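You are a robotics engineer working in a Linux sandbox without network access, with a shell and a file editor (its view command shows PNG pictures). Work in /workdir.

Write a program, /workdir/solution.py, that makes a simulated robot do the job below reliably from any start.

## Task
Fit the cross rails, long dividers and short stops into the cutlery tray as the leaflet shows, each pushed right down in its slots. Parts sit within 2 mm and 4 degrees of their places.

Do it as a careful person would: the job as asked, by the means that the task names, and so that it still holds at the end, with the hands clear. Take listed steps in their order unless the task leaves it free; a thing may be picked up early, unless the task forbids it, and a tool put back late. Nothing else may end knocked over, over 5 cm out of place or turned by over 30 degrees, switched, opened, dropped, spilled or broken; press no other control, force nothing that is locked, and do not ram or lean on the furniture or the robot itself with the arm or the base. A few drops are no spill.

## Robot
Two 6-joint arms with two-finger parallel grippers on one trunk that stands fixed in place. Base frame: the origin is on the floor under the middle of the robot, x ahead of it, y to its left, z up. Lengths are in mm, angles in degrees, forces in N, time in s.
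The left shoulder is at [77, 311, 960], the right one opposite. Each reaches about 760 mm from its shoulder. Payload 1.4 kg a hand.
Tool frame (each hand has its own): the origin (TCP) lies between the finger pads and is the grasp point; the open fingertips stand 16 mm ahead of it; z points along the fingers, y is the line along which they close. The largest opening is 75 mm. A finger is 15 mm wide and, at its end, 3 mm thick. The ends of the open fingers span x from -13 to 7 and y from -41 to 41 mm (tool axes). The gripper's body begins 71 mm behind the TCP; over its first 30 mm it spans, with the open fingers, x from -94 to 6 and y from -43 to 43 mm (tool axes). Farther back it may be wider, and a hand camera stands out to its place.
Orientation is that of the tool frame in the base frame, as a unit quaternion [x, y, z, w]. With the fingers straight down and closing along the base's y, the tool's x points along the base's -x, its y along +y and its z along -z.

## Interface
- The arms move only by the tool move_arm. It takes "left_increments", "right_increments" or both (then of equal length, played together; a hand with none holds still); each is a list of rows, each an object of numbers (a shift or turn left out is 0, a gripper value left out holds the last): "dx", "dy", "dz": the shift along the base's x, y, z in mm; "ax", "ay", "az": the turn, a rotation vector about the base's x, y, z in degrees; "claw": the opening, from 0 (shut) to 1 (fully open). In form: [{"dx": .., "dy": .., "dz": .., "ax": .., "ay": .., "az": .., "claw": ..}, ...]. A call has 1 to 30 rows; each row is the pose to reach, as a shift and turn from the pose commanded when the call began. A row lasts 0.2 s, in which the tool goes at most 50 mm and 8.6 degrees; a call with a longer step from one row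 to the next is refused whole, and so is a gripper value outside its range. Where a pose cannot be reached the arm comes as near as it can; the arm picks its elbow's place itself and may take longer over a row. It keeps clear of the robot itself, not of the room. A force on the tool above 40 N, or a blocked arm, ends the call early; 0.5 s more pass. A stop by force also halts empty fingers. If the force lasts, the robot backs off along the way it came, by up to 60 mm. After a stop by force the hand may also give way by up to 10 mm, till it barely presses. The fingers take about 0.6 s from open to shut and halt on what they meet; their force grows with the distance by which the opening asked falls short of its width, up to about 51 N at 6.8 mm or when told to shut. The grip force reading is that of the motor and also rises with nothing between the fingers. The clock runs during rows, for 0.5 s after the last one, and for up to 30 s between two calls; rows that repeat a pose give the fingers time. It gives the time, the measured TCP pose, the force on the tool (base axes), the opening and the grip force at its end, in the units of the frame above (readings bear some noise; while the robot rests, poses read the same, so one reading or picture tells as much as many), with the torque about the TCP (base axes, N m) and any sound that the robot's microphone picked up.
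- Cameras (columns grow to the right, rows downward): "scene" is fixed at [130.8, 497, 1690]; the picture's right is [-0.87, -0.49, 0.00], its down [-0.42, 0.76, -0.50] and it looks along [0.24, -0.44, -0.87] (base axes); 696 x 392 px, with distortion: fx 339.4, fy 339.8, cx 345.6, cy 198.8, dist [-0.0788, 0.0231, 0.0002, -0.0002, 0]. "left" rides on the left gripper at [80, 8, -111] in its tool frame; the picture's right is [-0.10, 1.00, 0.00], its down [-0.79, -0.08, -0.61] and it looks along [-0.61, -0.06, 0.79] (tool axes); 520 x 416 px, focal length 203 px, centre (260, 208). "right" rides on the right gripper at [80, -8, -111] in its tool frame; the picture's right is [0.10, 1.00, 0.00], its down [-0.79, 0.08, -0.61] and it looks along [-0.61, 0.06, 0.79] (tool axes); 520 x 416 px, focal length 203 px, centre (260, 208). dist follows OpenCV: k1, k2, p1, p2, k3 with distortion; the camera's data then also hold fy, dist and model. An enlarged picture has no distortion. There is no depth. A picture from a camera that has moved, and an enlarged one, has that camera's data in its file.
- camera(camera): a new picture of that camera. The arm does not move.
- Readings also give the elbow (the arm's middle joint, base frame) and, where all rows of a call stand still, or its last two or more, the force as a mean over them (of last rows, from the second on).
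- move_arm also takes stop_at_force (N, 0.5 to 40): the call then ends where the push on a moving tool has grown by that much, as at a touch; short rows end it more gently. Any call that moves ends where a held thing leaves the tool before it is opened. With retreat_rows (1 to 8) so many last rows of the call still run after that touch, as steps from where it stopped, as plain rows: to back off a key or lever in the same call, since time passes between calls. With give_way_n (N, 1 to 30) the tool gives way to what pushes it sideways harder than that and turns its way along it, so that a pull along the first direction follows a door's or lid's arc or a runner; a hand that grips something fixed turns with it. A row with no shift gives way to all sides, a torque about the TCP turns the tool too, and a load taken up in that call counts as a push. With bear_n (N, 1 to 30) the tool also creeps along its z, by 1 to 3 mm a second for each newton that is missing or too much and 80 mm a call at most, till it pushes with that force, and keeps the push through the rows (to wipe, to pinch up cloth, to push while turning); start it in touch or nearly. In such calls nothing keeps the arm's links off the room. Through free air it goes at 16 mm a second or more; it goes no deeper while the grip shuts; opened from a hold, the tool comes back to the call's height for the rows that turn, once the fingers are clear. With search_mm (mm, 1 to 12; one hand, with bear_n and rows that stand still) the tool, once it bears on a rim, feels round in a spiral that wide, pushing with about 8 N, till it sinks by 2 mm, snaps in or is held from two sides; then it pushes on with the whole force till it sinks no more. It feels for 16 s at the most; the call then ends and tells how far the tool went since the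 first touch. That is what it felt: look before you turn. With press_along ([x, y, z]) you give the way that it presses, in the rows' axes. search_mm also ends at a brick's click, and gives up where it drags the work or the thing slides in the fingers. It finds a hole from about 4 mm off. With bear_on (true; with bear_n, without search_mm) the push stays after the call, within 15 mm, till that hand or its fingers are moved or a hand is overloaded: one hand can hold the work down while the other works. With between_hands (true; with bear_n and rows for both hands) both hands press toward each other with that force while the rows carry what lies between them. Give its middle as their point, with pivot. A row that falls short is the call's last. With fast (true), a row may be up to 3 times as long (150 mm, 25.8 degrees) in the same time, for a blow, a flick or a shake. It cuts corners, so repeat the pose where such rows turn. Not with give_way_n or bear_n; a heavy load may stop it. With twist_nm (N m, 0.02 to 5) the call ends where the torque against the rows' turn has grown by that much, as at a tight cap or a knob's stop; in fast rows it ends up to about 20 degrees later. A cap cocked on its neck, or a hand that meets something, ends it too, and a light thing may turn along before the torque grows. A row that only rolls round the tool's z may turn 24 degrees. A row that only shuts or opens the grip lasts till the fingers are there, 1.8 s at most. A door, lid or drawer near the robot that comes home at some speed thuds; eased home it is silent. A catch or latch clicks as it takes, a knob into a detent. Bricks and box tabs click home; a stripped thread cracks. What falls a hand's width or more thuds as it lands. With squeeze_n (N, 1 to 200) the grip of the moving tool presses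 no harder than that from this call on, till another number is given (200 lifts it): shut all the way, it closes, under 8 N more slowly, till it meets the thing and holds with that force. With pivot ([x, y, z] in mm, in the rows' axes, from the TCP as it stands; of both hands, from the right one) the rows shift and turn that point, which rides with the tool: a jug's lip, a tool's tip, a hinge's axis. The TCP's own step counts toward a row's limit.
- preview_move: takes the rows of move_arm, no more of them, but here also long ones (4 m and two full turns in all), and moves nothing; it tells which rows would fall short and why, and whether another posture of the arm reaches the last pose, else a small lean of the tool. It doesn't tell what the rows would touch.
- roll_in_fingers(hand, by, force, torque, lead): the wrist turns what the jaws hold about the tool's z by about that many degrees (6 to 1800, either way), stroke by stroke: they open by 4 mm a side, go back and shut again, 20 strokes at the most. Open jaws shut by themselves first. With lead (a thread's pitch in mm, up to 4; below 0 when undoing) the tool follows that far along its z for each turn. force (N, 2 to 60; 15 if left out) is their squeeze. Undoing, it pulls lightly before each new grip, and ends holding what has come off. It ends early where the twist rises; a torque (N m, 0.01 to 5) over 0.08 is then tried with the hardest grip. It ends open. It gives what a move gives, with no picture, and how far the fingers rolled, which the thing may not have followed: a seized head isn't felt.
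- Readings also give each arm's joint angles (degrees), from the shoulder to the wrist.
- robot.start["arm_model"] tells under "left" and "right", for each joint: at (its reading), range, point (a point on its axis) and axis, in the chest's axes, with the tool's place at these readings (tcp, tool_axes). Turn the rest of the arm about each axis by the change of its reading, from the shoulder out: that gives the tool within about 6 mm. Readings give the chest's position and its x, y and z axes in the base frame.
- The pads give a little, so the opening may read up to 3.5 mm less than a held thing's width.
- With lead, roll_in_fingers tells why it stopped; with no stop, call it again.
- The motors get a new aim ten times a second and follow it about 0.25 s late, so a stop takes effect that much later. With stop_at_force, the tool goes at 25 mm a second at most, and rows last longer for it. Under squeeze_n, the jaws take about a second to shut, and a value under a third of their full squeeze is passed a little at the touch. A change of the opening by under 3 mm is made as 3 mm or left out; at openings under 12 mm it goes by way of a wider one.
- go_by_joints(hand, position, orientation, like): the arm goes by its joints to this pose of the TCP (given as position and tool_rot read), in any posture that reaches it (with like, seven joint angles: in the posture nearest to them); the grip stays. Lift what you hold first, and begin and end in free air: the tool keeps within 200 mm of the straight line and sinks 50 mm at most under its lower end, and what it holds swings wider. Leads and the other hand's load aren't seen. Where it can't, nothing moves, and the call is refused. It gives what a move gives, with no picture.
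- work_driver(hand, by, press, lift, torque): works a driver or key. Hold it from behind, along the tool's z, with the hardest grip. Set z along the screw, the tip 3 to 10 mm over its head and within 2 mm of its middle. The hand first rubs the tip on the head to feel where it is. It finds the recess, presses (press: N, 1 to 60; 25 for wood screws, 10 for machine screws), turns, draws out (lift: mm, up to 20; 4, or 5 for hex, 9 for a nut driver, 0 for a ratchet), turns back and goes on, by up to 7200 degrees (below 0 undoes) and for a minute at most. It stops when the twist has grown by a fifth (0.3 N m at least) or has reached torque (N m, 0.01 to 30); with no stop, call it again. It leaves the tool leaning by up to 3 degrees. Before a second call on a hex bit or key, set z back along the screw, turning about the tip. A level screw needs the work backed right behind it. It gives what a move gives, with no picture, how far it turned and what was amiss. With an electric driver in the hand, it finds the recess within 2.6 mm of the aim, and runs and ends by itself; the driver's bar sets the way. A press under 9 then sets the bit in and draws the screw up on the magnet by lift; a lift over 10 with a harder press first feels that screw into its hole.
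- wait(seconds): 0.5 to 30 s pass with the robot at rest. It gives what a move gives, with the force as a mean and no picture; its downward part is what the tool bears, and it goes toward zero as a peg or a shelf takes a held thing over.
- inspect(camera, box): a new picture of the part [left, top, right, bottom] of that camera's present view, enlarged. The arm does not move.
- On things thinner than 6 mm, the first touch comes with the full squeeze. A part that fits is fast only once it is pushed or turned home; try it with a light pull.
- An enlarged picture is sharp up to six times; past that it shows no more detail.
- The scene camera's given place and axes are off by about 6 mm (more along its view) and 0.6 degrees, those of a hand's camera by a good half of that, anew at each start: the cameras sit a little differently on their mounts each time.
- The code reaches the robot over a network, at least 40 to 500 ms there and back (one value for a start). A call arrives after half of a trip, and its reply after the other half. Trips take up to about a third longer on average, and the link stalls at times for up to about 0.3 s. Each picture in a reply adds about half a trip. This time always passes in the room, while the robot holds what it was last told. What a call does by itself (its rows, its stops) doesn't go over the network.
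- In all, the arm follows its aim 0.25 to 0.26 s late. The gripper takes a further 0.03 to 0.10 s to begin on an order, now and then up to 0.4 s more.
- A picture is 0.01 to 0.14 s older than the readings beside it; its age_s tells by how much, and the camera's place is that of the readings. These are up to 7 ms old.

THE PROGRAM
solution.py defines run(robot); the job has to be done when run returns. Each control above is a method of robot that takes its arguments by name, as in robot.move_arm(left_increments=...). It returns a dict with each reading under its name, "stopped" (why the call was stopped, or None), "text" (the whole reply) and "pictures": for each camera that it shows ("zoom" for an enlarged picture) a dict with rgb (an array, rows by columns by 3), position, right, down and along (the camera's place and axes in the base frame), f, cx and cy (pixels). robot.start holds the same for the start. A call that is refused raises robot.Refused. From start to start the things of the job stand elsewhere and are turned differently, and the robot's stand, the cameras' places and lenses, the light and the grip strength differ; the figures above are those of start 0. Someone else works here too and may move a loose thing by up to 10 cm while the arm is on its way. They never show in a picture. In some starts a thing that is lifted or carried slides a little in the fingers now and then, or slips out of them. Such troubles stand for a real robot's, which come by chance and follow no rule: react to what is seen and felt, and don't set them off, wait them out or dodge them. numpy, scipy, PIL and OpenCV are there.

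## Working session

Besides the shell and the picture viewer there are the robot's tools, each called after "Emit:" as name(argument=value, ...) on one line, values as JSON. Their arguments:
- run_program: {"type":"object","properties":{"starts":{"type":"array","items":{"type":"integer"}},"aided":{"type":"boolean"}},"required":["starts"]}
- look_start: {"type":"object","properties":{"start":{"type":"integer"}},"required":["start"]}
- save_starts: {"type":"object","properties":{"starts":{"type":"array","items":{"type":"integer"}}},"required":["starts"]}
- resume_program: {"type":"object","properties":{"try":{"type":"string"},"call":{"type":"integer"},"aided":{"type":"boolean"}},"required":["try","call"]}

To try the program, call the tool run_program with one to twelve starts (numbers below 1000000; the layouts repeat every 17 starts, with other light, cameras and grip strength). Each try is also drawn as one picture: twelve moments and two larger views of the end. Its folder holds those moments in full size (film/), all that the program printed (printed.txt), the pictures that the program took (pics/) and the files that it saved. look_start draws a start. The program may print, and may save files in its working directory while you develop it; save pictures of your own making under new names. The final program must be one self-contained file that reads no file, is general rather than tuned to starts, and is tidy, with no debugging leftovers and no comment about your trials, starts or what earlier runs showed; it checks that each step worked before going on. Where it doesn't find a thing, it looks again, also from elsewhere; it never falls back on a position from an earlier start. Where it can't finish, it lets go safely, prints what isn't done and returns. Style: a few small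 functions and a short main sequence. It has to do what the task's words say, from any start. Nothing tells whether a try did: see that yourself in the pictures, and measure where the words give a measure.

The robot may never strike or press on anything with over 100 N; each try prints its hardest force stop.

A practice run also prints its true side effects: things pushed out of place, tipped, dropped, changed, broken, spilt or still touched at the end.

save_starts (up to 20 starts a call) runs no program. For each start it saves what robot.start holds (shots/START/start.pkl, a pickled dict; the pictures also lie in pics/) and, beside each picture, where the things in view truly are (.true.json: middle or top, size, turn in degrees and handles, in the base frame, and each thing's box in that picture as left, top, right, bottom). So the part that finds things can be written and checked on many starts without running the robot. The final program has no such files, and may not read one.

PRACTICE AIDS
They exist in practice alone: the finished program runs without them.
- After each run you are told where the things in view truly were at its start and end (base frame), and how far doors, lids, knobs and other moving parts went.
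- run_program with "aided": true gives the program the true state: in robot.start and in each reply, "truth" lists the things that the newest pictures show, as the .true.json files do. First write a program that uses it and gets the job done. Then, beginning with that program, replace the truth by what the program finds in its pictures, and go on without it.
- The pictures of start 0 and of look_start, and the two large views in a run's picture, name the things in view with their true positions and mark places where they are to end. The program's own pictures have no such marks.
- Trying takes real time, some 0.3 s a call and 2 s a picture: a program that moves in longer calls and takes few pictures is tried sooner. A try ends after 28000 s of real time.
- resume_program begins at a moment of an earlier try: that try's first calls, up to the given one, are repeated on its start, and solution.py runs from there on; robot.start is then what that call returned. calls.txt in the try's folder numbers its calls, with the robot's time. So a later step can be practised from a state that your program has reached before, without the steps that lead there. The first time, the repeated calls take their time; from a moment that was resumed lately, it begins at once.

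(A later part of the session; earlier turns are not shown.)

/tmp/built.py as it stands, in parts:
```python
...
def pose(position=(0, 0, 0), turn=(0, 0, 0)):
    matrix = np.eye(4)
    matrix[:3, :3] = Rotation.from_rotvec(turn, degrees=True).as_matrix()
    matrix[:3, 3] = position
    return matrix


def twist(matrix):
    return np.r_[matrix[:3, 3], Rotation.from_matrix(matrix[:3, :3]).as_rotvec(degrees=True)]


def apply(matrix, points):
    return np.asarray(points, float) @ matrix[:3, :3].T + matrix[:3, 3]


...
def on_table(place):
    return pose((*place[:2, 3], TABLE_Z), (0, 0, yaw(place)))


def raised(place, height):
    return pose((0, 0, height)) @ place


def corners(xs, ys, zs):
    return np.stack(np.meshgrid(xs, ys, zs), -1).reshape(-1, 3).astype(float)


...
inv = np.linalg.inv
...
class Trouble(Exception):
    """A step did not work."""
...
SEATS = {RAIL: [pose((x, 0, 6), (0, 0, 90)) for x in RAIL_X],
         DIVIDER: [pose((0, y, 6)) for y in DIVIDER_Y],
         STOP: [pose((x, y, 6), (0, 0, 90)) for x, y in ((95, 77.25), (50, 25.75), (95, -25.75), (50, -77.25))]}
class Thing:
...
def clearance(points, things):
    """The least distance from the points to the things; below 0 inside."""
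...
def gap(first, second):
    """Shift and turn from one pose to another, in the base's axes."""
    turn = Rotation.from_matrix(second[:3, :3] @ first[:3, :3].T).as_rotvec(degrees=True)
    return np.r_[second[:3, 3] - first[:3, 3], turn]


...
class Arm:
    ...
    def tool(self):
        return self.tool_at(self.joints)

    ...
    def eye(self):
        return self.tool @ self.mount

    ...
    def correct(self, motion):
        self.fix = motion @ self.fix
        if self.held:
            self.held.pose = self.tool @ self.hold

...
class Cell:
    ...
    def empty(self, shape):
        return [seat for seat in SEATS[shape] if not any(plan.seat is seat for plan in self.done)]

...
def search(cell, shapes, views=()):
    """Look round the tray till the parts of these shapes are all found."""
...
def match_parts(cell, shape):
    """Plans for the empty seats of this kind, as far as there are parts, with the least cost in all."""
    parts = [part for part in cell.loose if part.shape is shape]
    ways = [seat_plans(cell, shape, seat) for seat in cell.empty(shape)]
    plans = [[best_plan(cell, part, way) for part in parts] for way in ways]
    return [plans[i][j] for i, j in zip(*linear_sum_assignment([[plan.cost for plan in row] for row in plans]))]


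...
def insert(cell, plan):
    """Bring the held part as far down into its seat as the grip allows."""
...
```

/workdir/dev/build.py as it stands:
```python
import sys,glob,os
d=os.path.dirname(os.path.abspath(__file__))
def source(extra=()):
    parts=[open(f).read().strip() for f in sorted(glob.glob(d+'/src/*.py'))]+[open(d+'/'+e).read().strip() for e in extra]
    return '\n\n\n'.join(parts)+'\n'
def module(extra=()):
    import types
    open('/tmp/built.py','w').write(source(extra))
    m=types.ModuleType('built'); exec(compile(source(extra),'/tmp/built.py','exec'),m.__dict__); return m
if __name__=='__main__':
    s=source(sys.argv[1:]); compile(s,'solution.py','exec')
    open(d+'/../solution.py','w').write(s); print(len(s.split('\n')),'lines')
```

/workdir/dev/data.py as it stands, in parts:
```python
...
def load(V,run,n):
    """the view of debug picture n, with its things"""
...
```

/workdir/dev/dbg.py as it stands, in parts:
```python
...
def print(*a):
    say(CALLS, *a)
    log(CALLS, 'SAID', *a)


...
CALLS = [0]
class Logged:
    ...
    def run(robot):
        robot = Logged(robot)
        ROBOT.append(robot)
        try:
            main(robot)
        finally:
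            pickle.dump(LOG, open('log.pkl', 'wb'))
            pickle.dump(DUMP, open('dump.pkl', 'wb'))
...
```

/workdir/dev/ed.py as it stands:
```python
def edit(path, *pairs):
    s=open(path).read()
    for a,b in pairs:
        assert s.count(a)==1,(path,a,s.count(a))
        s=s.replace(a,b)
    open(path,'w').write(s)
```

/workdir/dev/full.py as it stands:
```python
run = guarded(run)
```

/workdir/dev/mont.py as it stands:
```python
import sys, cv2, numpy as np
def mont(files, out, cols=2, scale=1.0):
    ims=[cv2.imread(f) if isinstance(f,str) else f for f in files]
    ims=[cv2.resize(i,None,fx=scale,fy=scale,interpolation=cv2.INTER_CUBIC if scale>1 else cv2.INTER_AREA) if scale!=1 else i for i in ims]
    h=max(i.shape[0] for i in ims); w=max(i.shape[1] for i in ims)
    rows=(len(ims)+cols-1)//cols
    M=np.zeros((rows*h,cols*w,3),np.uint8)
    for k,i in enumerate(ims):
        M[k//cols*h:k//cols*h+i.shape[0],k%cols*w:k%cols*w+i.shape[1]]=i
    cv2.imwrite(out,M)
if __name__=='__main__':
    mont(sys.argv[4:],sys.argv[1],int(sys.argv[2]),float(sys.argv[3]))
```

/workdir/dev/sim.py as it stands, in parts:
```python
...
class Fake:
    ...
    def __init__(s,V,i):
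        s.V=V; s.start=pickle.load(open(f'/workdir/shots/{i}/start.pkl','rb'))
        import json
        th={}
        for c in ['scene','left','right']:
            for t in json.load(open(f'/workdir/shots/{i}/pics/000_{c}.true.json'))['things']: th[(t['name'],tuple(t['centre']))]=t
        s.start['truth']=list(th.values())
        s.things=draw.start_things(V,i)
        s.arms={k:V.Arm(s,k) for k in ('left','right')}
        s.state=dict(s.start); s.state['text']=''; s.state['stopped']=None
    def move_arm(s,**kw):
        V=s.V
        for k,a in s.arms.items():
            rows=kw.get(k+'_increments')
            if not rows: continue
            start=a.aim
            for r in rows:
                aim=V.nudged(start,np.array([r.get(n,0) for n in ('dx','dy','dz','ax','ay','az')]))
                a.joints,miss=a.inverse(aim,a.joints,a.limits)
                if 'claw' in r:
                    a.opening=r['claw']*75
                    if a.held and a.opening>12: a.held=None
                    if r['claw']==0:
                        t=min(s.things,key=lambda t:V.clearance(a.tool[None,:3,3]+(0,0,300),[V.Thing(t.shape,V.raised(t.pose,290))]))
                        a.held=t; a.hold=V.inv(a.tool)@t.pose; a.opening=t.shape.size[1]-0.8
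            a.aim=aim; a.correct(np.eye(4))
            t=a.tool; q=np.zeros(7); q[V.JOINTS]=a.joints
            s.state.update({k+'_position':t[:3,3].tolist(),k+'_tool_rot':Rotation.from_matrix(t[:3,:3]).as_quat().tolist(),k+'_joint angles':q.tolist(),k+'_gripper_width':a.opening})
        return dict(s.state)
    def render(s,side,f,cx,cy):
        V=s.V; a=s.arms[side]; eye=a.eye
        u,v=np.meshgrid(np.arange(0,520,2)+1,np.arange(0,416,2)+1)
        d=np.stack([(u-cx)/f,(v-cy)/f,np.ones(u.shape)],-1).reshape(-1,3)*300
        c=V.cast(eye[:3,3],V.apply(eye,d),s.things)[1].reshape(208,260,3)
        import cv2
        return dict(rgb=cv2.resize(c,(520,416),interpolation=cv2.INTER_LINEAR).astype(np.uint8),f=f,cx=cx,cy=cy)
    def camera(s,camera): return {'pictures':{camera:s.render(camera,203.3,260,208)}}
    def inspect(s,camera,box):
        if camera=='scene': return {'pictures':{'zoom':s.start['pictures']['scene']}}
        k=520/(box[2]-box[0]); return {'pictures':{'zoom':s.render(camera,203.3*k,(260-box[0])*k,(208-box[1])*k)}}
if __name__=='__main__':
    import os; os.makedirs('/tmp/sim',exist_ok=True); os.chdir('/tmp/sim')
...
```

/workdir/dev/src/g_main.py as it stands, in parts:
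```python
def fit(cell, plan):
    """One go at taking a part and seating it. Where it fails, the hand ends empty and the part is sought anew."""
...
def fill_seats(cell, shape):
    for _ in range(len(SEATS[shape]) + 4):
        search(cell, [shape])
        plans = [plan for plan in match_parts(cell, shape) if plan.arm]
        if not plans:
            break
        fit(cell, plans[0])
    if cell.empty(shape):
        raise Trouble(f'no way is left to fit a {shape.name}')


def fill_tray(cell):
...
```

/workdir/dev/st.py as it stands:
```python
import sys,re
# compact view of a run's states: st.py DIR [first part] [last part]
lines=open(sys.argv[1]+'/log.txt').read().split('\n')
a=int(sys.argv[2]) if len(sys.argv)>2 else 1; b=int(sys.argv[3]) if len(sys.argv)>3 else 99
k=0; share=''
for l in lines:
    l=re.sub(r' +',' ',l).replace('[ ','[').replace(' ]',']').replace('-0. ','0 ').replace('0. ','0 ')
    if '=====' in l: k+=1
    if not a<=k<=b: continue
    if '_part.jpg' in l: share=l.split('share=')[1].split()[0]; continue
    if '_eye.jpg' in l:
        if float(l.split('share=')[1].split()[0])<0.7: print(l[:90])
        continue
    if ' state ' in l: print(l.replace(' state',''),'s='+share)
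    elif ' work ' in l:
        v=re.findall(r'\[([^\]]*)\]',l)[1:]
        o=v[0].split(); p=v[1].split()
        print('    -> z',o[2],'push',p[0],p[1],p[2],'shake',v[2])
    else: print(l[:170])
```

```bash
cd /workdir/dev; python3 - <<'E'
from ed import edit
edit('sim.py',("""                    if a.held and a.opening>12: a.held=None
                    if r['claw']==0:
                        t=min(s.things,key=lambda t:V.clearance(a.tool[None,:3,3]+(0,0,300),[V.Thing(t.shape,V.raised(t.pose,290))]))
                        a.held=t; a.hold=V.inv(a.tool)@t.pose; a.opening=t.shape.size[1]-0.8
""","""                    if a.held and a.opening>12:
                        t=a.held; a.held=None; a.riders=[]
                        tray=[x for x in s.things if x.shape is V.TRAY][0]
                        if t is tray: t.pose=V.on_table(t.pose)
                        else:
                            for seat in V.SEATS[t.shape]:
                                for w in V.WAYS_ROUND:
                                    g=V.gap(t.pose,tray.pose@seat@w)
                                    if np.linalg.norm(g[:3])<22 and np.linalg.norm(g[3:])<20: t.pose=tray.pose@seat@w; s.seated.append(t)
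                    if r['claw']==0:
                        line=V.apply(a.tool,V.corners((0,-2),np.arange(-37,37,0.25),14))
                        for t in s.things:
                            if t in s.seated: continue
                            loc=V.apply(V.inv(t.pose),line)[:,None]
                            ins=((loc>t.shape.boxes[:,0])&(loc<t.shape.boxes[:,1])).all(2).any(1)
                            ys=V.apply(V.inv(a.tool),line[ins])[:,1]
                            if len(ys) and np.abs(ys).min()<4:
                                a.held=t; a.hold=V.inv(a.tool)@t.pose; a.opening=(np.ptp(ys) if np.abs(ys).max()<30 else t.shape.size[1] if t.shape is not V.TRAY else 10)-0.6
                                a.riders=[(x,V.inv(t.pose)@x.pose) for x in s.seated] if t.shape is V.TRAY else []
"""),("            a.aim=aim; a.correct(np.eye(4))\n","            a.aim=aim; a.correct(np.eye(4))\n            for x,rel in getattr(a,'riders',[]): x.pose=a.held.pose@rel\n"),
("s.V=V; s.start","s.V=V; s.seated=[]; s.start"))
E
time python3 sim.py 0 dbg.py full.py 2>&1 | tail -20; python3 st.py /tmp/sim | cut -c1-150 | grep -v -- '->' | head -120
```

```text
[75] Trying again: a cross rail is not seen right down in its slots.
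[147] Trying again: a cross rail is not seen right down in its slots.
[170] Stopped: no way is left to fit a cross rail.
[172] Not fitted: 2 cross rail, 3 long divider, 4 short stop
[26] ===== name=cross rail arm=right cost=3.48 seat=[-90 0.] width=10.0 lean=20.0
[32] shut miss=[0 0 0 0 0 -0.] w=9.15
[35] post tool=[326.6 211.2 1024.4] heading=-45.0 joints=[7.5 -24.4 121.4 44.6 64.4 -28.5] cost=9.33 options=39
[38] x=-0.25 y=[0.1 0.] h=[72.3 72.2] F=[0.9 0.5 -0.1] slip=[0.1 0.2 -0.1 0 0 -0.1] err=[154.8 90 73.3 0.] s=0.95
[41] x=1.4 y=[-0.1 -0.] h=[55. 55.] F=[0.9 0.5 -0.1] slip=[0.1 0.2 -0.3 0 0 -0.1] err=[156.4 90 56. 0.] s=0.94
[45] x=-4.38 y=[6.1 5.7] h=[40.4 34.8] F=[0.9 0.5 -0.1] slip=[0.1 0 -0.6 0 0 -0.] err=[150.9 95.7 38.6 0.] s=0.94
[48] x=-7.51 y=[7.1 6.8] h=[1.8 -4.5] F=[0.9 0.5 -0.1] slip=[0.1 0.1 -0.4 0 0 -0.1] err=[147.8 96.7 -0.4 0.] s=0.94
[54] x=0.0 y=[0 -0.] h=[0 0.] home=0.0 err=[155. 90 1. 0.] s=0.0
[61] x=0.0 y=[0 -0.] h=[0 0.] home=0.0 err=[155. 90 1. 0.] s=0.0
[68] x=0.0 y=[0 0.] h=[0 0.] home=0.0 err=[155. 90 1. 0.] s=0.0
[75] x=0.0 y=[0 -0.] h=[0 0.] home=0.0 err=[155. 90 1. 0.] s=0.0
[75] SAID Trying again: a cross rail is not seen right down in its slots.
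[82] peak score=0.57 at=[543. -123. 0.8]
[82] peak score=0.17 at=[435. -111. -8.8]
[82] peak score=0.15 at=[387. -132. 8.6]
[82] peak score=0.13 at=[387. -117. 0.8]
[82] peak score=0.12 at=[660 -108. 10.5]
[82] peak score=0.12 at=[390 -144. 16.3]
[82] peak score=0.11 at=[675. -135. -10.8]
[82] peak score=0.11 at=[399. -84. -26.2]
[86] peak score=0.62 at=[543. -123. 0.8]
[86] peak score=0.18 at=[435. -111. -8.8]
[86] peak score=0.16 at=[387. -132. 8.6]
[86] peak score=0.13 at=[660 -108. 10.5]
[86] peak score=0.13 at=[387. -117. 0.8]
[86] peak score=0.12 at=[390 -144. 16.3]
[86] peak score=0.12 at=[690 -132. -8.8]
[86] peak score=0.11 at=[399. -84. -26.2]
[90] peak score=0.7 at=[543. -123. 0.8]
[90] peak score=0.2 at=[438. -111. -8.8]
[90] peak score=0.17 at=[387. -135. 10.5]
[90] peak score=0.16 at=[663. -108. 10.5]
[90] peak score=0.15 at=[690 -132. -8.8]
[90] peak score=0.15 at=[387. -117. 0.8]
[90] peak score=0.12 at=[390 -147. 18.2]
[90] peak score=0.11 at=[399. -84. -26.2]
[94] peak score=0.72 at=[543. -123. 0.8]
[94] peak score=0.19 at=[441. -111. -8.8]
[94] peak score=0.17 at=[387. -132. 8.6]
[94] peak score=0.15 at=[690 -132. -8.8]
[94] peak score=0.15 at=[675. -108. 10.5]
[94] peak score=0.14 at=[390 -144. 16.3]
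[94] peak score=0.13 at=[387. -117. 0.8]
[94] peak score=0.11 at=[402. -87. -26.2]
[98] peak score=0.72 at=[543. -120 0.8]
[98] peak score=0.18 at=[660 -132. -8.8]
[98] peak score=0.17 at=[390 -135. 10.5]
[98] peak score=0.17 at=[402. -108. -10.8]
[98] peak score=0.14 at=[690 -108. 10.5]
[98] peak score=0.14 at=[384. -117. 0.8]
[98] peak score=0.13 at=[546. -132. -8.8]
[98] peak score=0.12 at=[393. -147. 18.2]
[98] ===== name=cross rail arm=right cost=3.44 seat=[-90 0.] width=10.0 lean=20.0
[104] shut miss=[0 0 0 0 0 -0.] w=9.15
[107] post tool=[326.6 211.8 1024.4] heading=-45.0 joints=[7.7 -24.6 121.5 44.5 64.6 -28.5] cost=9.33 options=40
[110] x=0.67 y=[0.2 0.1] h=[71.6 71.8] F=[0.9 0.5 -0.1] slip=[0 0.2 0.2 0 -0.1 -0.] err=[155.7 90.2 72.7 0.] s=0.96
[113] x=1.38 y=[0 -0.1] h=[55. 55.] F=[0.9 0.5 -0.1] slip=[0 0.2 0.3 0 -0.1 -0.1] err=[156.4 90 56. 0.] s=0.95
[117] x=-4.16 y=[6. 5.8] h=[40.3 34.9] F=[0.9 0.5 -0.1] slip=[0 0.2 0.3 0 -0.1 -0.1] err=[151.1 95.6 38.6 0.] s=0.96
[120] x=-7.61 y=[6.8 7.] h=[1.8 -4.5] F=[0.9 0.5 -0.1] slip=[0 0.2 0.5 0 -0.1 -0.1] err=[147.7 96.6 -0.4 0.] s=0.95
[126] x=0.0 y=[0 0.] h=[0 0.] home=0.0 err=[155. 90 1. 0.] s=0.0
[133] x=-0.0 y=[0 -0.] h=[0 0.] home=0.0 err=[155. 90 1. 0.] s=0.0
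[140] x=0.0 y=[0 0.] h=[0 0.] home=0.0 err=[155. 90 1. 0.] s=0.0
[147] x=-0.0 y=[0 -0.] h=[0 0.] home=0.0 err=[155. 90 1. 0.] s=0.0
[147] SAID Trying again: a cross rail is not seen right down in its slots.
[154] peak score=0.07 at=[513. -201. 0.8]
[154] peak score=0.07 at=[495. 150 0.8]
[154] peak score=0.07 at=[486. -84. 4.7]
[154] peak score=0.06 at=[378. -159. 53.]
[154] peak score=0.06 at=[468. -36. 54.9]
[154] peak score=0.06 at=[420 -129. 83.9]
[154] peak score=0.06 at=[387. -168. 62.7]
[154] peak score=0.06 at=[465. -18. 62.7]
[158] peak score=0.08 at=[507. -198. 0.8]
[158] peak score=0.08 at=[495. 150 0.8]
[158] peak score=0.07 at=[489. -84. 4.7]
[158] peak score=0.06 at=[381. -156. 53.]
[158] peak score=0.06 at=[417. -177. 83.9]
[158] peak score=0.06 at=[474. -33. 53.]
[158] peak score=0.06 at=[372. -147. 43.3]
[158] peak score=0.06 at=[465. -24. 60.7]
[162] peak score=0.08 at=[504. -201. 0.8]
[162] peak score=0.08 at=[489. -84. 4.7]
[162] peak score=0.07 at=[495. 150 0.8]
[162] peak score=0.07 at=[381. -156. 53.]
[162] peak score=0.06 at=[417. -177. 83.9]
[162] peak score=0.06 at=[474. -33. 53.]
[162] peak score=0.06 at=[372. -147. 43.3]
[162] peak score=0.06 at=[465. -24. 60.7]
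[166] peak score=0.08 at=[504. -201. 0.8]
[166] peak score=0.08 at=[495. 150 0.8]
[166] peak score=0.07 at=[495. -78. 0.8]
[166] peak score=0.07 at=[384. -162. 56.9]
[166] peak score=0.07 at=[417. -177. 83.9]
[166] peak score=0.07 at=[459. -33. 62.7]
[166] peak score=0.07 at=[396. -168. 66.5]
[166] peak score=0.07 at=[453. -18. 70.4]
[170] peak score=0.07 at=[498. -78. 0.8]
[170] peak score=0.07 at=[504. -201. -1.1]
[170] peak score=0.07 at=[567. 150 0.8]
[170] peak score=0.07 at=[417. -177. 83.9]
[170] peak score=0.06 at=[435. -33. 80.]
[170] peak score=0.06 at=[408. -27. -76.5]
[170] peak score=0.06 at=[510 -279. 0.8]
[170] peak score=0.06 at=[423. -21. -90.]
[170] SAID Stopped: no way is left to fit a cross rail.
[172] SAID Not fitted: 2 cross rail, 3 long divider, 4 short stop

real	1m41.290s
user	1m34.216s
sys	0m3.872s
```

```bash
cd /workdir/dev; grep -n "^\[54\]" /tmp/sim/log.txt | cut -c1-150; python3 mont.py /tmp/m.jpg 2 0.8 /tmp/sim/d058_part.jpg /tmp/sim/d059_part.jpg /tmp/sim/d062_part.jpg /tmp/sim/d063_part.jpg
```

```text
133:[54] d061_eye.jpg share=0.94 moved=[ 0.2 -0.1  0.1 -0.1  0.   0. ]
134:[54] d062_part.jpg share=0.0 moved=[ 0.  0.  0.  0.  0. -0.]
135:[54] d063_part.jpg share=0.0 moved=[ 0.  0.  0.  0.  0. -0.]
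136:[54] state x=0.0 y=[ 0. -0.] h=[0. 0.] home=0.0 err=[155.  90.   1.   0.]
```

View /tmp/m.jpg

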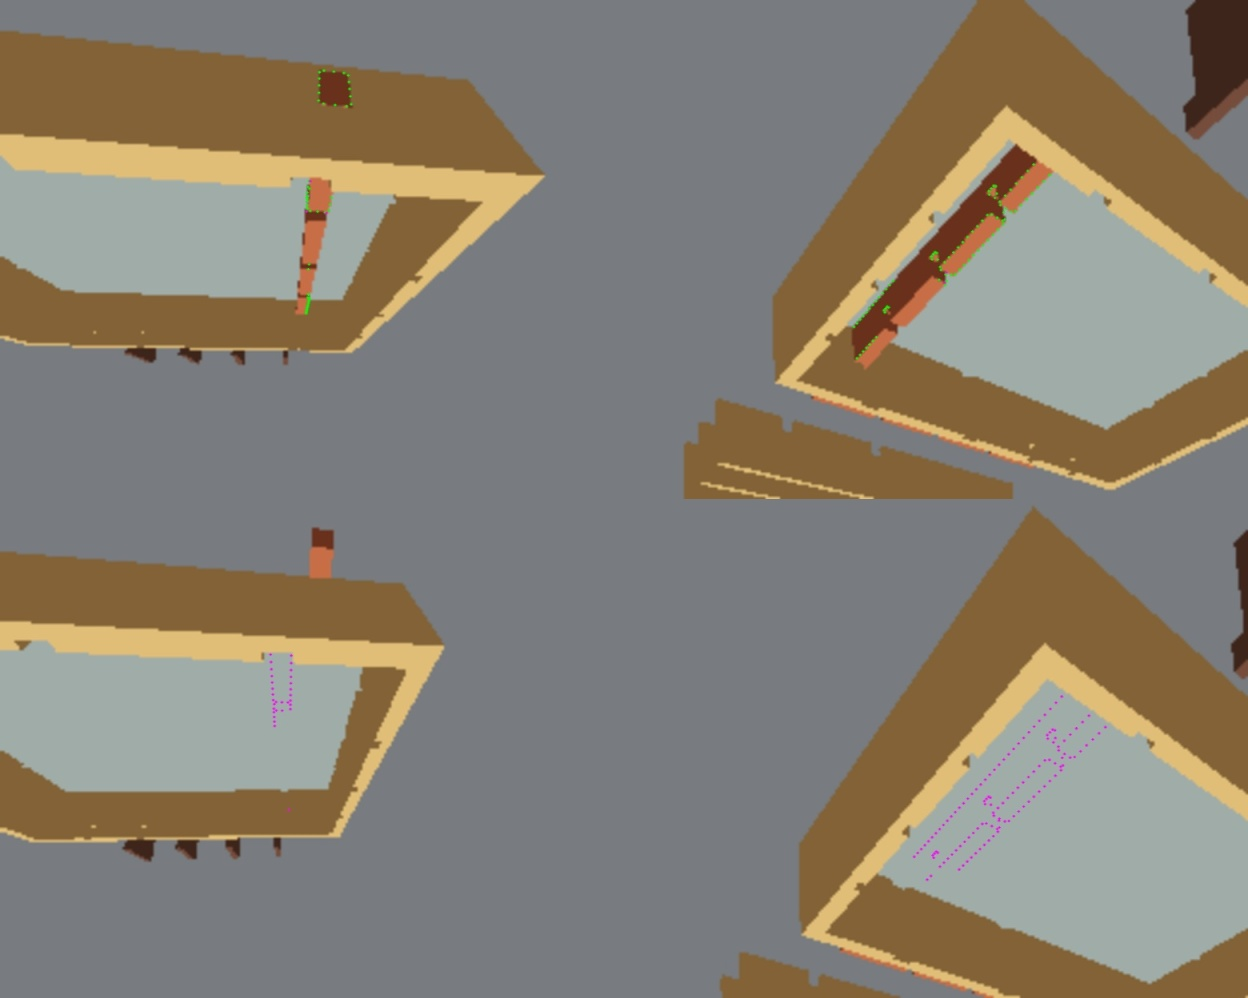

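```bash
cd /workdir/dev; cat draw.py; grep -n "claw" -A22 sim.py | head -50
```

```text
import cv2, numpy as np
def overlay(V,view,movers,things,scale=1.5):
    im=cv2.resize(view.rgb.astype(np.uint8)[:,:,::-1],None,fx=scale,fy=scale,interpolation=cv2.INTER_CUBIC)
    pts,nor,st=V.visible_edges(view,movers,things)
    if len(pts)==0: return im
    px=view.project(pts); gap,w=V.find_edges(view,px,nor,st,2)
    for p,g,c in zip(px,gap,w):
        q=((p+0.5)*scale-0.5)*16
        cv2.circle(im,(int(q[0]),int(q[1])),16,(0,255,0) if abs(g)<1.2 and c>.1 else (255,0,255),-1,cv2.LINE_AA,4)
    return im
def truth_things(V,th):
    S={'cutlery tray':(V.TRAY,90),'cross rail':(V.RAIL,0),'long divider':(V.DIVIDER,90),'short stop':(V.STOP,0)}
    out=[]
    for t in th:
        if t['name'] in S:
            s,a=S[t['name']]
            out.append(V.Thing(s,V.pose((t['centre'][0],t['centre'][1],t['foot_top_z'][0]),(0,0,t['yaw']+a))))
    return out
def start_things(V,i):
    import json
    th={}
    for c in ['scene','left','right']:
        for t in json.load(open(f'/workdir/shots/{i%17}/pics/000_{c}.true.json'))['things']: th[(t['name'],tuple(t['centre']))]=t
    return truth_things(V,list(th.values()))
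27:                if 'claw' in r:
28:                    a.opening=r['claw']*75
29-                    if a.held and a.opening>12:
30-                        t=a.held; a.held=None; a.riders=[]
31-                        tray=[x for x in s.things if x.shape is V.TRAY][0]
32-                        if t is tray: t.pose=V.on_table(t.pose)
33-                        else:
34-                            for seat in V.SEATS[t.shape]:
35-                                for w in V.WAYS_ROUND:
36-                                    g=V.gap(t.pose,tray.pose@seat@w)
37-                                    if np.linalg.norm(g[:3])<22 and np.linalg.norm(g[3:])<20: t.pose=tray.pose@seat@w; s.seated.append(t)
38:                    if r['claw']==0:
39-                        line=V.apply(a.tool,V.corners((0,-2),np.arange(-37,37,0.25),14))
40-                        for t in s.things:
41-                            if t in s.seated: continue
42-                            loc=V.apply(V.inv(t.pose),line)[:,None]
43-                            ins=((loc>t.shape.boxes[:,0])&(loc<t.shape.boxes[:,1])).all(2).any(1)
44-                            ys=V.apply(V.inv(a.tool),line[ins])[:,1]
45-                            if len(ys) and np.abs(ys).min()<4:
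46-                                a.held=t; a.hold=V.inv(a.tool)@t.pose; a.opening=(np.ptp(ys) if np.abs(ys).max()<30 else t.shape.size[1] if t.shape is not V.TRAY else 10)-0.6
47-                                a.riders=[(x,V.inv(t.pose)@x.pose) for x in s.seated] if t.shape is V.TRAY else []
48-            a.aim=aim; a.correct(np.eye(4))
49-            for x,rel in getattr(a,'riders',[]): x.pose=a.held.pose@rel
50-            t=a.tool; q=np.zeros(7); q[V.JOINTS]=a.joints
51-            s.state.update({k+'_position':t[:3,3].tolist(),k+'_tool_rot':Rotation.from_matrix(t[:3,:3]).as_quat().tolist(),k+'_joint angles':q.tolist(),k+'_gripper_width':a.opening})
52-        return dict(s.state)
53-    def render(s,side,f,cx,cy):
54-        V=s.V; a=s.arms[side]; eye=a.eye
55-        u,v=np.meshgrid(np.arange(0,520,2)+1,np.arange(0,416,2)+1)
56-        d=np.stack([(u-cx)/f,(v-cy)/f,np.ones(u.shape)],-1).reshape(-1,3)*300
57-        c=V.cast(eye[:3,3],V.apply(eye,d),s.things)[1].reshape(208,260,3)
58-        import cv2
59-        return dict(rgb=cv2.resize(c,(520,416),interpolation=cv2.INTER_LINEAR).astype(np.uint8),f=f,cx=cx,cy=cy)
60-    def camera(s,camera): return {'pictures':{camera:s.render(camera,203.3,260,208)}}
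```

```bash
cd /workdir/dev; cat > /tmp/t9.py <<'E'
import sys,os; sys.path.insert(0,'/workdir/dev')
import sim,build,numpy as np
os.chdir('/tmp/sim')
V=build.module(['dbg.py','full.py'])
F=sim.Fake(V,0)
mv=F.move_arm
def m(**kw):
    r=mv(**kw)
    if V.CALLS[0]>45: print(V.CALLS[0],[ (np.round(V.twist(t.pose),1)) for t in F.things if t.shape is V.RAIL],[a.opening for a in F.arms.values()],len(F.seated), [x.get('claw') for v in kw.values() for x in v[:1]])
    if V.CALLS[0]>53: raise SystemExit
    return r
F.move_arm=m
V.run(F)
E
python3 /tmp/t9.py 2>&1 | tail -12
```

```text
46 [array([ 545., -120.,  745.,    0.,    0.,    0.]), array([448. ,  27.6, 744.7,  -0.1,   2.5,  89.9])] [75.0, np.float64(9.150000000000029)] 0 [None]
49 [array([ 545., -120.,  745.,    0.,    0.,    0.]), array([435.8,  14.4, 711.9,  -0.6,   6.8,  89.6])] [75.0, np.float64(9.150000000000029)] 0 [None]
50 [array([ 545., -120.,  745.,    0.,    0.,    0.]), array([435.8,  14.4, 711.9,  -0.6,   6.8,  89.6])] [75.0, np.float64(9.150000000000029)] 0 [None]
51 [array([ 545., -120.,  745.,    0.,    0.,    0.]), array([435.8,  14.4, 711.9,  -0.6,   6.8,  89.6])] [75.0, np.float64(26.0)] 0 [np.float64(0.3466666666666667)]
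52 [array([ 545., -120.,  745.,    0.,    0.,    0.]), array([435.8,  14.4, 711.9,  -0.6,   6.8,  89.6])] [75.0, np.float64(26.0)] 0 [None]
55 [array([ 545., -120.,  745.,    0.,    0.,    0.]), array([435.8,  14.4, 711.9,  -0.6,   6.8,  89.6])] [75.0, 0.0] 0 [0.0]
```

```bash
cd /workdir/dev; python3 - <<'E'
from ed import edit
edit('sim.py',("""                            for seat in V.SEATS[t.shape]:
                                for w in V.WAYS_ROUND:
                                    g=V.gap(t.pose,tray.pose@seat@w)
                                    if np.linalg.norm(g[:3])<22 and np.linalg.norm(g[3:])<20: t.pose=tray.pose@seat@w; s.seated.append(t)
""","""                            c=lambda p: np.linalg.norm(V.gap(t.pose,p)*(1,1,0.2,1,1,1))
                            p=min((tray.pose@seat@w for seat in V.SEATS[t.shape] for w in V.WAYS_ROUND),key=c)
                            if c(p)<45: t.pose=p; s.seated.append(t)
"""))
E
time python3 sim.py 0 dbg.py full.py 2>&1 | tail -20; python3 st.py /tmp/sim | cut -c1-150 | grep -v -- '->' | grep -v peak | head -90
```

```text
Traceback (most recent call last):
  File "/workdir/dev/sim.py", line 65, in <module>
    V=build.module(sys.argv[2:]); V.run(Fake(V,int(sys.argv[1])))
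                                  ~~~~~^^^^^^^^^^^^^^^^^^^^^^^^^^
  File "/tmp/built.py", line 1420, in run
    main(robot)
    ~~~~^^^^^^^
  File "/tmp/built.py", line 1284, in run
    fill_tray(cell)
    ~~~~~~~~~^^^^^^
  File "/tmp/built.py", line 1271, in fill_tray
    fill_seats(cell, RAIL)
    ~~~~~~~~~~^^^^^^^^^^^^
  File "/tmp/built.py", line 1261, in fill_seats
    plans = [plan for plan in match_parts(cell, shape) if plan.arm]
                              ~~~~~~~~~~~^^^^^^^^^^^^^
  File "/tmp/built.py", line 976, in match_parts
    return [plans[i][j] for i, j in zip(*linear_sum_assignment([[plan.cost for plan in row] for row in plans]))]
                                         ~~~~~~~~~~~~~~~~~~~~~^^^^^^^^^^^^^^^^^^^^^^^^^^^^^^^^^^^^^^^^^^^^^^^^
ValueError: expected a matrix (2-D array), got a 1 array
[26] ===== name=cross rail arm=right cost=3.48 seat=[-90 0.] width=10.0 lean=20.0
[32] shut miss=[0 0 0 0 0 -0.] w=9.15
[35] post tool=[326.6 211.2 1024.4] heading=-45.0 joints=[7.5 -24.4 121.4 44.6 64.4 -28.5] cost=9.33 options=39
[38] x=-0.25 y=[0.1 0.] h=[72.3 72.2] F=[0.9 0.5 -0.1] slip=[0.1 0.2 -0.1 0 0 -0.1] err=[154.8 90 73.3 0.] s=0.95
[41] x=1.4 y=[-0.1 -0.] h=[55. 55.] F=[0.9 0.5 -0.1] slip=[0.1 0.2 -0.3 0 0 -0.1] err=[156.4 90 56. 0.] s=0.94
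[45] x=-4.38 y=[6.1 5.7] h=[40.4 34.8] F=[0.9 0.5 -0.1] slip=[0.1 0 -0.6 0 0 -0.] err=[150.9 95.7 38.6 0.] s=0.94
[48] x=-7.51 y=[7.1 6.8] h=[1.8 -4.5] F=[0.9 0.5 -0.1] slip=[0.1 0.1 -0.4 0 0 -0.1] err=[147.8 96.7 -0.4 0.] s=0.94
[54] x=-0.01 y=[-0.1 -0.1] h=[-0.2 -0.] home=0.98 err=[155. 89.9 0.9 0.] s=0.98
[54] ===== name=cross rail arm=right cost=14.2 seat=[-10 0.] width=10.0 lean=45.0
[61] shut miss=[0 0 0 0 0 -0.] w=9.15
[64] post tool=[375.5 79.5 977.3] heading=-15.0 joints=[40.4 -3.1 116.5 24.4 107.5 18.5] cost=5.05 options=35
[67] x=1.68 y=[-0.3 0.] h=[71.2 71.3] F=[0.9 0.5 -0.1] slip=[-0.3 0.2 1.7 0 -0.1 -0.] err=[156.7 9.9 72.2 0.] s=0.99
[70] x=1.29 y=[0 -0.1] h=[55.1 55.1] F=[0.9 0.5 -0.1] slip=[-0.2 0.1 1.5 0 -0.1 -0.] err=[156.3 9.9 56.1 0.] s=0.99
[74] x=-6.13 y=[8.1 6.5] h=[35.6 27.3] F=[0.9 0.5 -0.1] slip=[-0.4 0.1 1.7 0 -0.1 0.] err=[149.3 16.9 32.4 0.] s=0.98
[77] x=-9.5 y=[9.2 6.8] h=[-9.2 -19.] F=[0.9 0.5 -0.1] slip=[-0.2 0.3 1.9 0 0 -0.1] err=[146. 17.6 -13.1 0.] s=0.97
[83] x=-0.01 y=[0 0.] h=[0 0.1] home=1.0 err=[155. 10 1.1 0.] s=1.0

real	0m45.707s
user	0m42.453s
sys	0m1.952s
```

```bash
cd /workdir/dev; python3 - <<'E'
from ed import edit
edit('src/g_main.py',("""        search(cell, [shape])
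        plans = [plan for plan in match_parts(cell, shape) if plan.arm]
        if not plans:
            break
        fit(cell, plans[0])
    if cell.empty(shape):
        raise Trouble(f'no way is left to fit a {shape.name}')
""","""        search(cell, [shape])
        plans = [plan for plan in match_parts(cell, shape) if plan.arm]
        if not plans:
            break
        fit(cell, plans[0])
        if not cell.empty(shape):
            return
    raise Trouble(f'no way is left to fit a {shape.name}')
"""))
E
time python3 sim.py 0 dbg.py full.py 2>&1 | tail -20; python3 st.py /tmp/sim 3| cut -c1-150 | grep -v -- '->' | grep -v peak | grep -v ' x=' | head -60
```

```text
[134] Trying again: a long divider is not seen right down in its slots.
[163] Trying again: neither camera sees the tray.
[202] Trying again: neither camera sees the tray.
[246] Trying again: neither camera sees the tray.
[290] Trying again: neither camera sees the tray.
[333] Trying again: neither camera sees the tray.
[376] Trying again: neither camera sees the tray.
[385] Stopped: no way is left to fit a long divider.
[388] Not fitted: 3 long divider, 4 short stop
[83] ===== name=long divider arm=right cost=8.13 seat=[0 51.5] width=6.0 lean=45.0
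[91] shut miss=[0 0 0 0 0 -0.] w=5.15
[94] post tool=[425.5 275.7 1031.1] heading=-60.0 joints=[-8.9 6.4 91.3 62.5 48.7 -61.5] cost=5.42 options=34
[134] SAID Trying again: a long divider is not seen right down in its slots.
[141] found name=long divider share=0.28 views=2 at=[387. 24. 744. 0 0 89.8] err=[-158.5 224. -1. 0 0 89.8]
[141] found name=long divider share=0.18 views=1 at=[387. 24. 744. 0 0 -90.2] err=[-158.5 224. -1. 0 0 -90.2]
[141] found name=long divider share=0.74 views=1 at=[536.8 -78. 751.9 -0.1 -0.1 -0.8] err=[-8.7 121.9 6.9 -0.1 -0.1 -0.8]
[141] found name=long divider share=0.68 views=1 at=[536.9 -77.7 751.8 -0.2 0.1 179.2] err=[-8.7 122.1 6.8 -0.2 0.1 179.1]
[145] found name=long divider share=0.28 views=4 at=[390 18. 744. 0 0 89.8] err=[-155.5 218. -1. 0 0 89.8]
[145] found name=long divider share=0.46 views=3 at=[396.7 14.3 748.7 -0.2 0.2 -90.3] err=[-148.8 214.3 3.7 -0.2 0.2 -90.4]
[145] found name=long divider share=0.77 views=2 at=[536.5 -78.4 752.8 -0.2 -0.1 -0.7] err=[-9.1 121.5 7.8 -0.2 -0.1 -0.8]
[145] found name=long divider share=0.71 views=2 at=[536.5 -78.3 752.7 -0.2 0.3 179.3] err=[-9.1 121.5 7.7 -0.2 0.3 179.2]
[149] found name=long divider share=0.28 views=4 at=[390 18. 744. 0 0 89.8] err=[-155.5 218. -1. 0 0 89.8]
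[149] found name=long divider share=0.46 views=3 at=[396.7 14.3 748.7 -0.2 0.2 -90.3] err=[-148.8 214.3 3.7 -0.2 0.2 -90.4]
[149] found name=long divider share=0.78 views=3 at=[534.9 -79.5 755.1 -0.2 -0.1 -0.3] err=[-10.7 120.3 10.1 -0.2 -0.1 -0.3]
[149] found name=long divider share=0.7 views=3 at=[536.1 -79.3 754.5 -0.3 0.3 179.8] err=[-9.4 120.5 9.5 -0.3 0.3 179.7]
[149] ===== name=long divider arm=left cost=18.94 seat=[0 51.5] width=6.0 lean=35.0
[156] shut miss=[0 0 0 0 0 0.] w=9.15
[159] post tool=[503.6 -104.3 983.8] heading=75.0 joints=[15. 29.4 72.2 51.7 52.4 -50.7] cost=3.55 options=31
[161] d152_eye.jpg share=0.11 moved=[0 0 0 0 0 0.]
[162] seek share=0.1 moved=[-24.7 66.5 -0.3 -0.2 -0.2 -9.8]
[162] d153_eye.jpg share=0.11 moved=[0 0 0 0 0 0.]
[163] d154_eye.jpg share=0.03 moved=[0 0 0 0 0 -0.]
[163] SAID Trying again: neither camera sees the tray.
[165] d155_eye.jpg share=0.1 moved=[0 0 0 0 0 -0.]
[177] found name=long divider share=0.0 views=0 at=[390 6. 744. 0 0 89.8] err=[-155.5 206. -1. 0 0 89.8]
[177] found name=long divider share=0.25 views=1 at=[390 6. 744. 0 0 -90.2] err=[-155.5 206. -1. 0 0 -90.2]
[177] found name=long divider share=0.78 views=1 at=[537.4 -77. 751.1 -0.1 -0.1 -0.7] err=[-8.1 122.9 6.1 -0.1 -0.1 -0.7]
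[177] found name=long divider share=0.67 views=1 at=[537.4 -77.1 751.2 -0.1 0.1 179.3] err=[-8.1 122.8 6.2 -0.1 0.1 179.3]
[181] found name=long divider share=0.49 views=3 at=[396.6 16.9 749.3 -0.3 0.3 -90.] err=[-148.9 216.9 4.3 -0.3 0.3 -90.1]
[181] found name=long divider share=0.52 views=2 at=[397. 12.1 748.1 0.2 0.3 89.8] err=[-148.5 212.1 3.1 0.2 0.3 89.7]
[181] found name=long divider share=0.81 views=2 at=[537.1 -77.6 752. -0.2 0 -0.6] err=[-8.5 122.3 7. -0.2 0 -0.6]
[181] found name=long divider share=0.73 views=2 at=[537. -77.9 752.5 -0.1 0.4 179.4] err=[-8.5 122. 7.5 -0.1 0.4 179.4]
[183] d171_eye.jpg share=0.68 moved=[11. -0.2 0.6 -0.1 -0.3 0.5]
[185] d172_eye.jpg share=0.68 moved=[5.2 -1. 0.4 0.1 -0.3 0.9]
[185] found name=long divider share=0.49 views=3 at=[396.6 16.9 749.3 -0.3 0.3 -90.] err=[-148.9 216.9 4.3 -0.3 0.3 -90.1]
[185] found name=long divider share=0.52 views=2 at=[397. 12.1 748.1 0.2 0.3 89.8] err=[-148.5 212.1 3.1 0.2 0.3 89.7]
[185] found name=long divider share=0.62 views=3 at=[534. -78.9 752.8 -0.1 0.1 0.8] err=[-11.5 120.9 7.8 -0.1 0.1 0.8]
[185] found name=long divider share=0.54 views=3 at=[534.3 -78.3 752. -0.2 -0.2 -179.2] err=[-11.2 121.6 7. -0.2 -0.2 -179.3]
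[189] found name=long divider share=0.87 views=4 at=[536.9 145.8 752.4 0.3 -0.1 0.1] err=[-8.5 345.6 7.4 0.3 -0.1 0.1]
[189] found name=long divider share=0.83 views=4 at=[536.8 145.9 752.2 0.1 0.6 -180.] err=[-8.6 345.8 7.2 -0.1 -0.6 180.]
[189] found name=long divider share=0.49 views=3 at=[396.6 16.9 749.3 -0.3 0.3 -90.] err=[-148.9 216.9 4.3 -0.3 0.3 -90.1]
[189] found name=long divider share=0.52 views=2 at=[397. 12.1 748.1 0.2 0.3 89.8] err=[-148.5 212.1 3.1 0.2 0.3 89.7]
[189] found name=long divider share=0.73 views=3 at=[533.9 -78.5 753.4 -0.3 0 -0.2] err=[-11.7 121.3 8.4 -0.3 0 -0.3]
[189] found name=long divider share=0.6 views=3 at=[534.1 -77.7 752.2 -0.1 -0.4 -179.9] err=[-11.4 122.2 7.2 -0.1 -0.4 -179.9]
[189] ===== name=long divider arm=left cost=13.29 seat=[0 51.5] width=6.0 lean=30.0
[191] d195_eye.jpg share=0.58 moved=[11.5 -0.4 0.5 -0.2 -0.1 0.6]
[195] shut miss=[0 0 0 0 0 0.] w=9.15
[198] post tool=[503.6 -104.3 983.8] heading=75.0 joints=[15.1 27.9 74.8 50.9 52.1 -50.2] cost=3.85 options=32
[200] d198_eye.jpg share=0.1 moved=[0 0 0 0 0 0.]
[201] seek share=0.09 moved=[-27.5 66.3 -0.5 -0.3 -0.1 -9.7]
[201] d199_eye.jpg share=0.1 moved=[0 0 0 0 0 0.]
[202] d200_eye.jpg share=0.04 moved=[0 0 0 0 0 -0.]
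[202] SAID Trying again: neither camera sees the tray.
[204] d201_eye.jpg share=0.27 moved=[0 0 0 0 0 -0.]
[214] d202_eye.jpg share=0.6 moved=[18.4 -1.5 -0.3 0.1 -0.1 0.5]
[216] d203_eye.jpg share=0.61 moved=[13.7 -2. -0.2 0 0 0.6]
[216] found name=long divider share=0.27 views=1 at=[384. 51. 744. 0 0 88.4] err=[-161.5 251. -1. 0 0 88.3]
[216] found name=long divider share=0.32 views=1 at=[384. 51. 744. 0 0 -91.6] err=[-161.5 251. -1. 0 0 -91.7]
[216] found name=long divider share=0.54 views=1 at=[510.4 -77.8 752.9 -0.1 -0.1 -1.3] err=[-35.2 122.1 7.9 -0.1 -0.1 -1.3]
real	4m28.372s
user	4m9.006s
sys	0m11.495s
```

```bash
cd /workdir; ls shots/0 shots/0/pics; python3 - <<'E'
import json
d=json.load(open('/workdir/shots/0/pics/000_scene.true.json'))
print(d.keys())
for t in d['things']: print(t['name'],t['centre'],t.get('box'))
for k in d:
    if k!='things': print(k,d[k])
E
ls runs | head -50; ls /workdir
```

```text
shots/0:
pics
start.pkl

shots/0/pics:
000_left.json
000_left.png
000_left.true.json
000_right.json
000_right.png
000_right.true.json
000_scene.json
000_scene.png
000_scene.true.json
dict_keys(['time_s', 'things'])
cutlery tray [545.0, 35.0, 768.0] [247, 133, 363, 229]
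cross rail [545.0, -120.0, 756.0] [305, 134, 358, 163]
cross rail [545.0, -160.0, 756.0] [311, 127, 363, 155]
long divider [545.0, -200.0, 770.0] [307, 111, 379, 151]
long divider [545.0, -240.0, 770.0] [313, 104, 384, 143]
long divider [545.0, -280.0, 770.0] [319, 97, 389, 136]
short stop [463.0, 207.0, 770.0] [291, 221, 304, 242]
short stop [518.0, 207.0, 770.0] [275, 213, 289, 234]
short stop [573.0, 207.0, 770.0] [260, 205, 274, 225]
short stop [628.0, 207.0, 770.0] [246, 197, 260, 217]
brown mailer front wall [408.0, 520.0, 741.0] [222, 329, 261, 376]
brown mailer right front ear [409.0, 410.0, 741.0] None
brown mailer left front ear [409.0, 630.0, 741.0] [211, 363, 241, 392]
brown mailer [495.0, 520.0, 741.0] [188, 284, 245, 364]
brown mailer right outer wall [495.0, 401.0, 741.0] [230, 265, 247, 288]
brown mailer right wall top [495.0, 367.0, 741.0] None
time_s 0.0
002_start0
003_start13
004_start0
005_start5
006_start1
007_start2
008_start5
009_start5
010_start1
010_start5
011_start1
011_start13
011_start5
012_start0
012_start1
012_start5
013_start0
013_start13
013_start14
013_start16
013_start2
013_start4
013_start6
013_start7
014_start0
014_start1
014_start13
015_start0
016_start17
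016_start18
016_start22
016_start23
016_start30
016_start33
dev
pics
runs
shots
solution.py
start0
```

```bash
cd /workdir; ls pics | head -30; cat > /tmp/t10.py <<'E'
import json,cv2,numpy as np,glob
ims=[]
for i in list(range(17))+[17,18,34]:
    d=json.load(open(f'/workdir/shots/{i}/pics/000_scene.true.json'))
    im=cv2.imread(f'/workdir/shots/{i}/pics/000_scene.png')
    names=[t['name'] for t in d['things']]
    t=[t for t in d['things'] if t['name']=='cutlery tray'][0]
    print(i,t['centre'],t['yaw'],[n for n in names if 'leaf' in n or 'card' in n])
    cam=json.load(open(f'/workdir/shots/{i}/pics/000_scene.json'))
    if i==0: print(cam)
E
python3 /tmp/t10.py
```

```text
0 [545.0, 35.0, 768.0] -90.0 []
{'position': [130.8, 497.0, 1690.0], 'right': [-0.8722, -0.4891, 0.0], 'down': [-0.4235, 0.7552, -0.5003], 'along': [0.2447, -0.4363, -0.8659], 'f': 339.4, 'cx': 345.6, 'cy': 198.8, 'fy': 339.8, 'dist': [-0.0788, 0.0231, 0.0002, -0.0002, 0], 'model': 'radial', 'age_s': 0.051}
1 [345.0, -165.0, 768.0] -90.0 []
2 [445.0, 35.0, 768.0] -90.0 []
3 [445.0, 35.0, 768.0] -90.0 []
4 [545.0, 35.0, 768.0] -90.0 []
5 [445.0, 35.0, 768.0] -90.0 []
6 [393.0, -185.0, 768.0] -91.0 []
7 [545.0, 35.0, 768.0] -90.0 []
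8 [445.0, 35.0, 768.0] -90.0 []
9 [345.0, -165.0, 768.0] -90.0 []
10 [445.0, 35.0, 768.0] -90.0 []
11 [445.0, 35.0, 768.0] -90.0 []
12 [345.0, -165.0, 768.0] -90.0 []
13 [396.0, 163.0, 768.0] -45.0 ['cutlery tray leaflet']
14 [545.0, 35.0, 768.0] -90.0 []
15 [445.0, 35.0, 768.0] -90.0 []
16 [445.0, 35.0, 768.0] -90.0 []
17 [545.0, 35.0, 768.0] -90.0 []
18 [345.0, -165.0, 768.0] -90.0 []
34 [545.0, 35.0, 768.0] -90.0 []
```

```bash
cd /workdir; cat > /tmp/t10.py <<'E'
import json,cv2,numpy as np,glob
ims=[]
for i in range(18):
    d=json.load(open(f'/workdir/shots/{i}/pics/000_scene.true.json'))
    im=cv2.imread(f'/workdir/shots/{i}/pics/000_scene.png')
    t=[t for t in d['things'] if t['name']=='cutlery tray'][0]
    cam=json.load(open(f'/workdir/shots/{i}/pics/000_scene.json'))
    a=np.radians(t['yaw']+90); ex=np.array([np.cos(a),np.sin(a),0]); ey=np.array([-np.sin(a),np.cos(a),0])
    c=np.array(t['centre'])*[1,1,0]+ex*215
    if i==6: c=np.array([345+215,-165,0])
    u,v=np.meshgrid(np.linspace(220,-220,300),np.linspace(1040,740,220))
    P=c+u[...,None]*ey+v[...,None]*np.array([0,0,1])-cam['position']
    R=np.array([cam['right'],cam['down'],cam['along']]); L=P@R.T; x=L[...,:2]/L[...,2:]
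    r2=(x**2).sum(-1,keepdims=True); k=cam['dist']; x=x*(1+k[0]*r2+k[1]*r2**2)
    px=(x*cam['f']+[cam['cx'],cam['cy']]).astype(np.float32)
    o=cv2.remap(im,px[...,0],px[...,1],cv2.INTER_CUBIC); cv2.putText(o,str(i),(5,20),0,0.7,(0,0,255),2); ims.append(o)
cv2.imwrite('/tmp/m.jpg',np.vstack([np.hstack(ims[r*6:r*6+6]) for r in range(3)]))
E
python3 /tmp/t10.py
```

```text
(no output)
```

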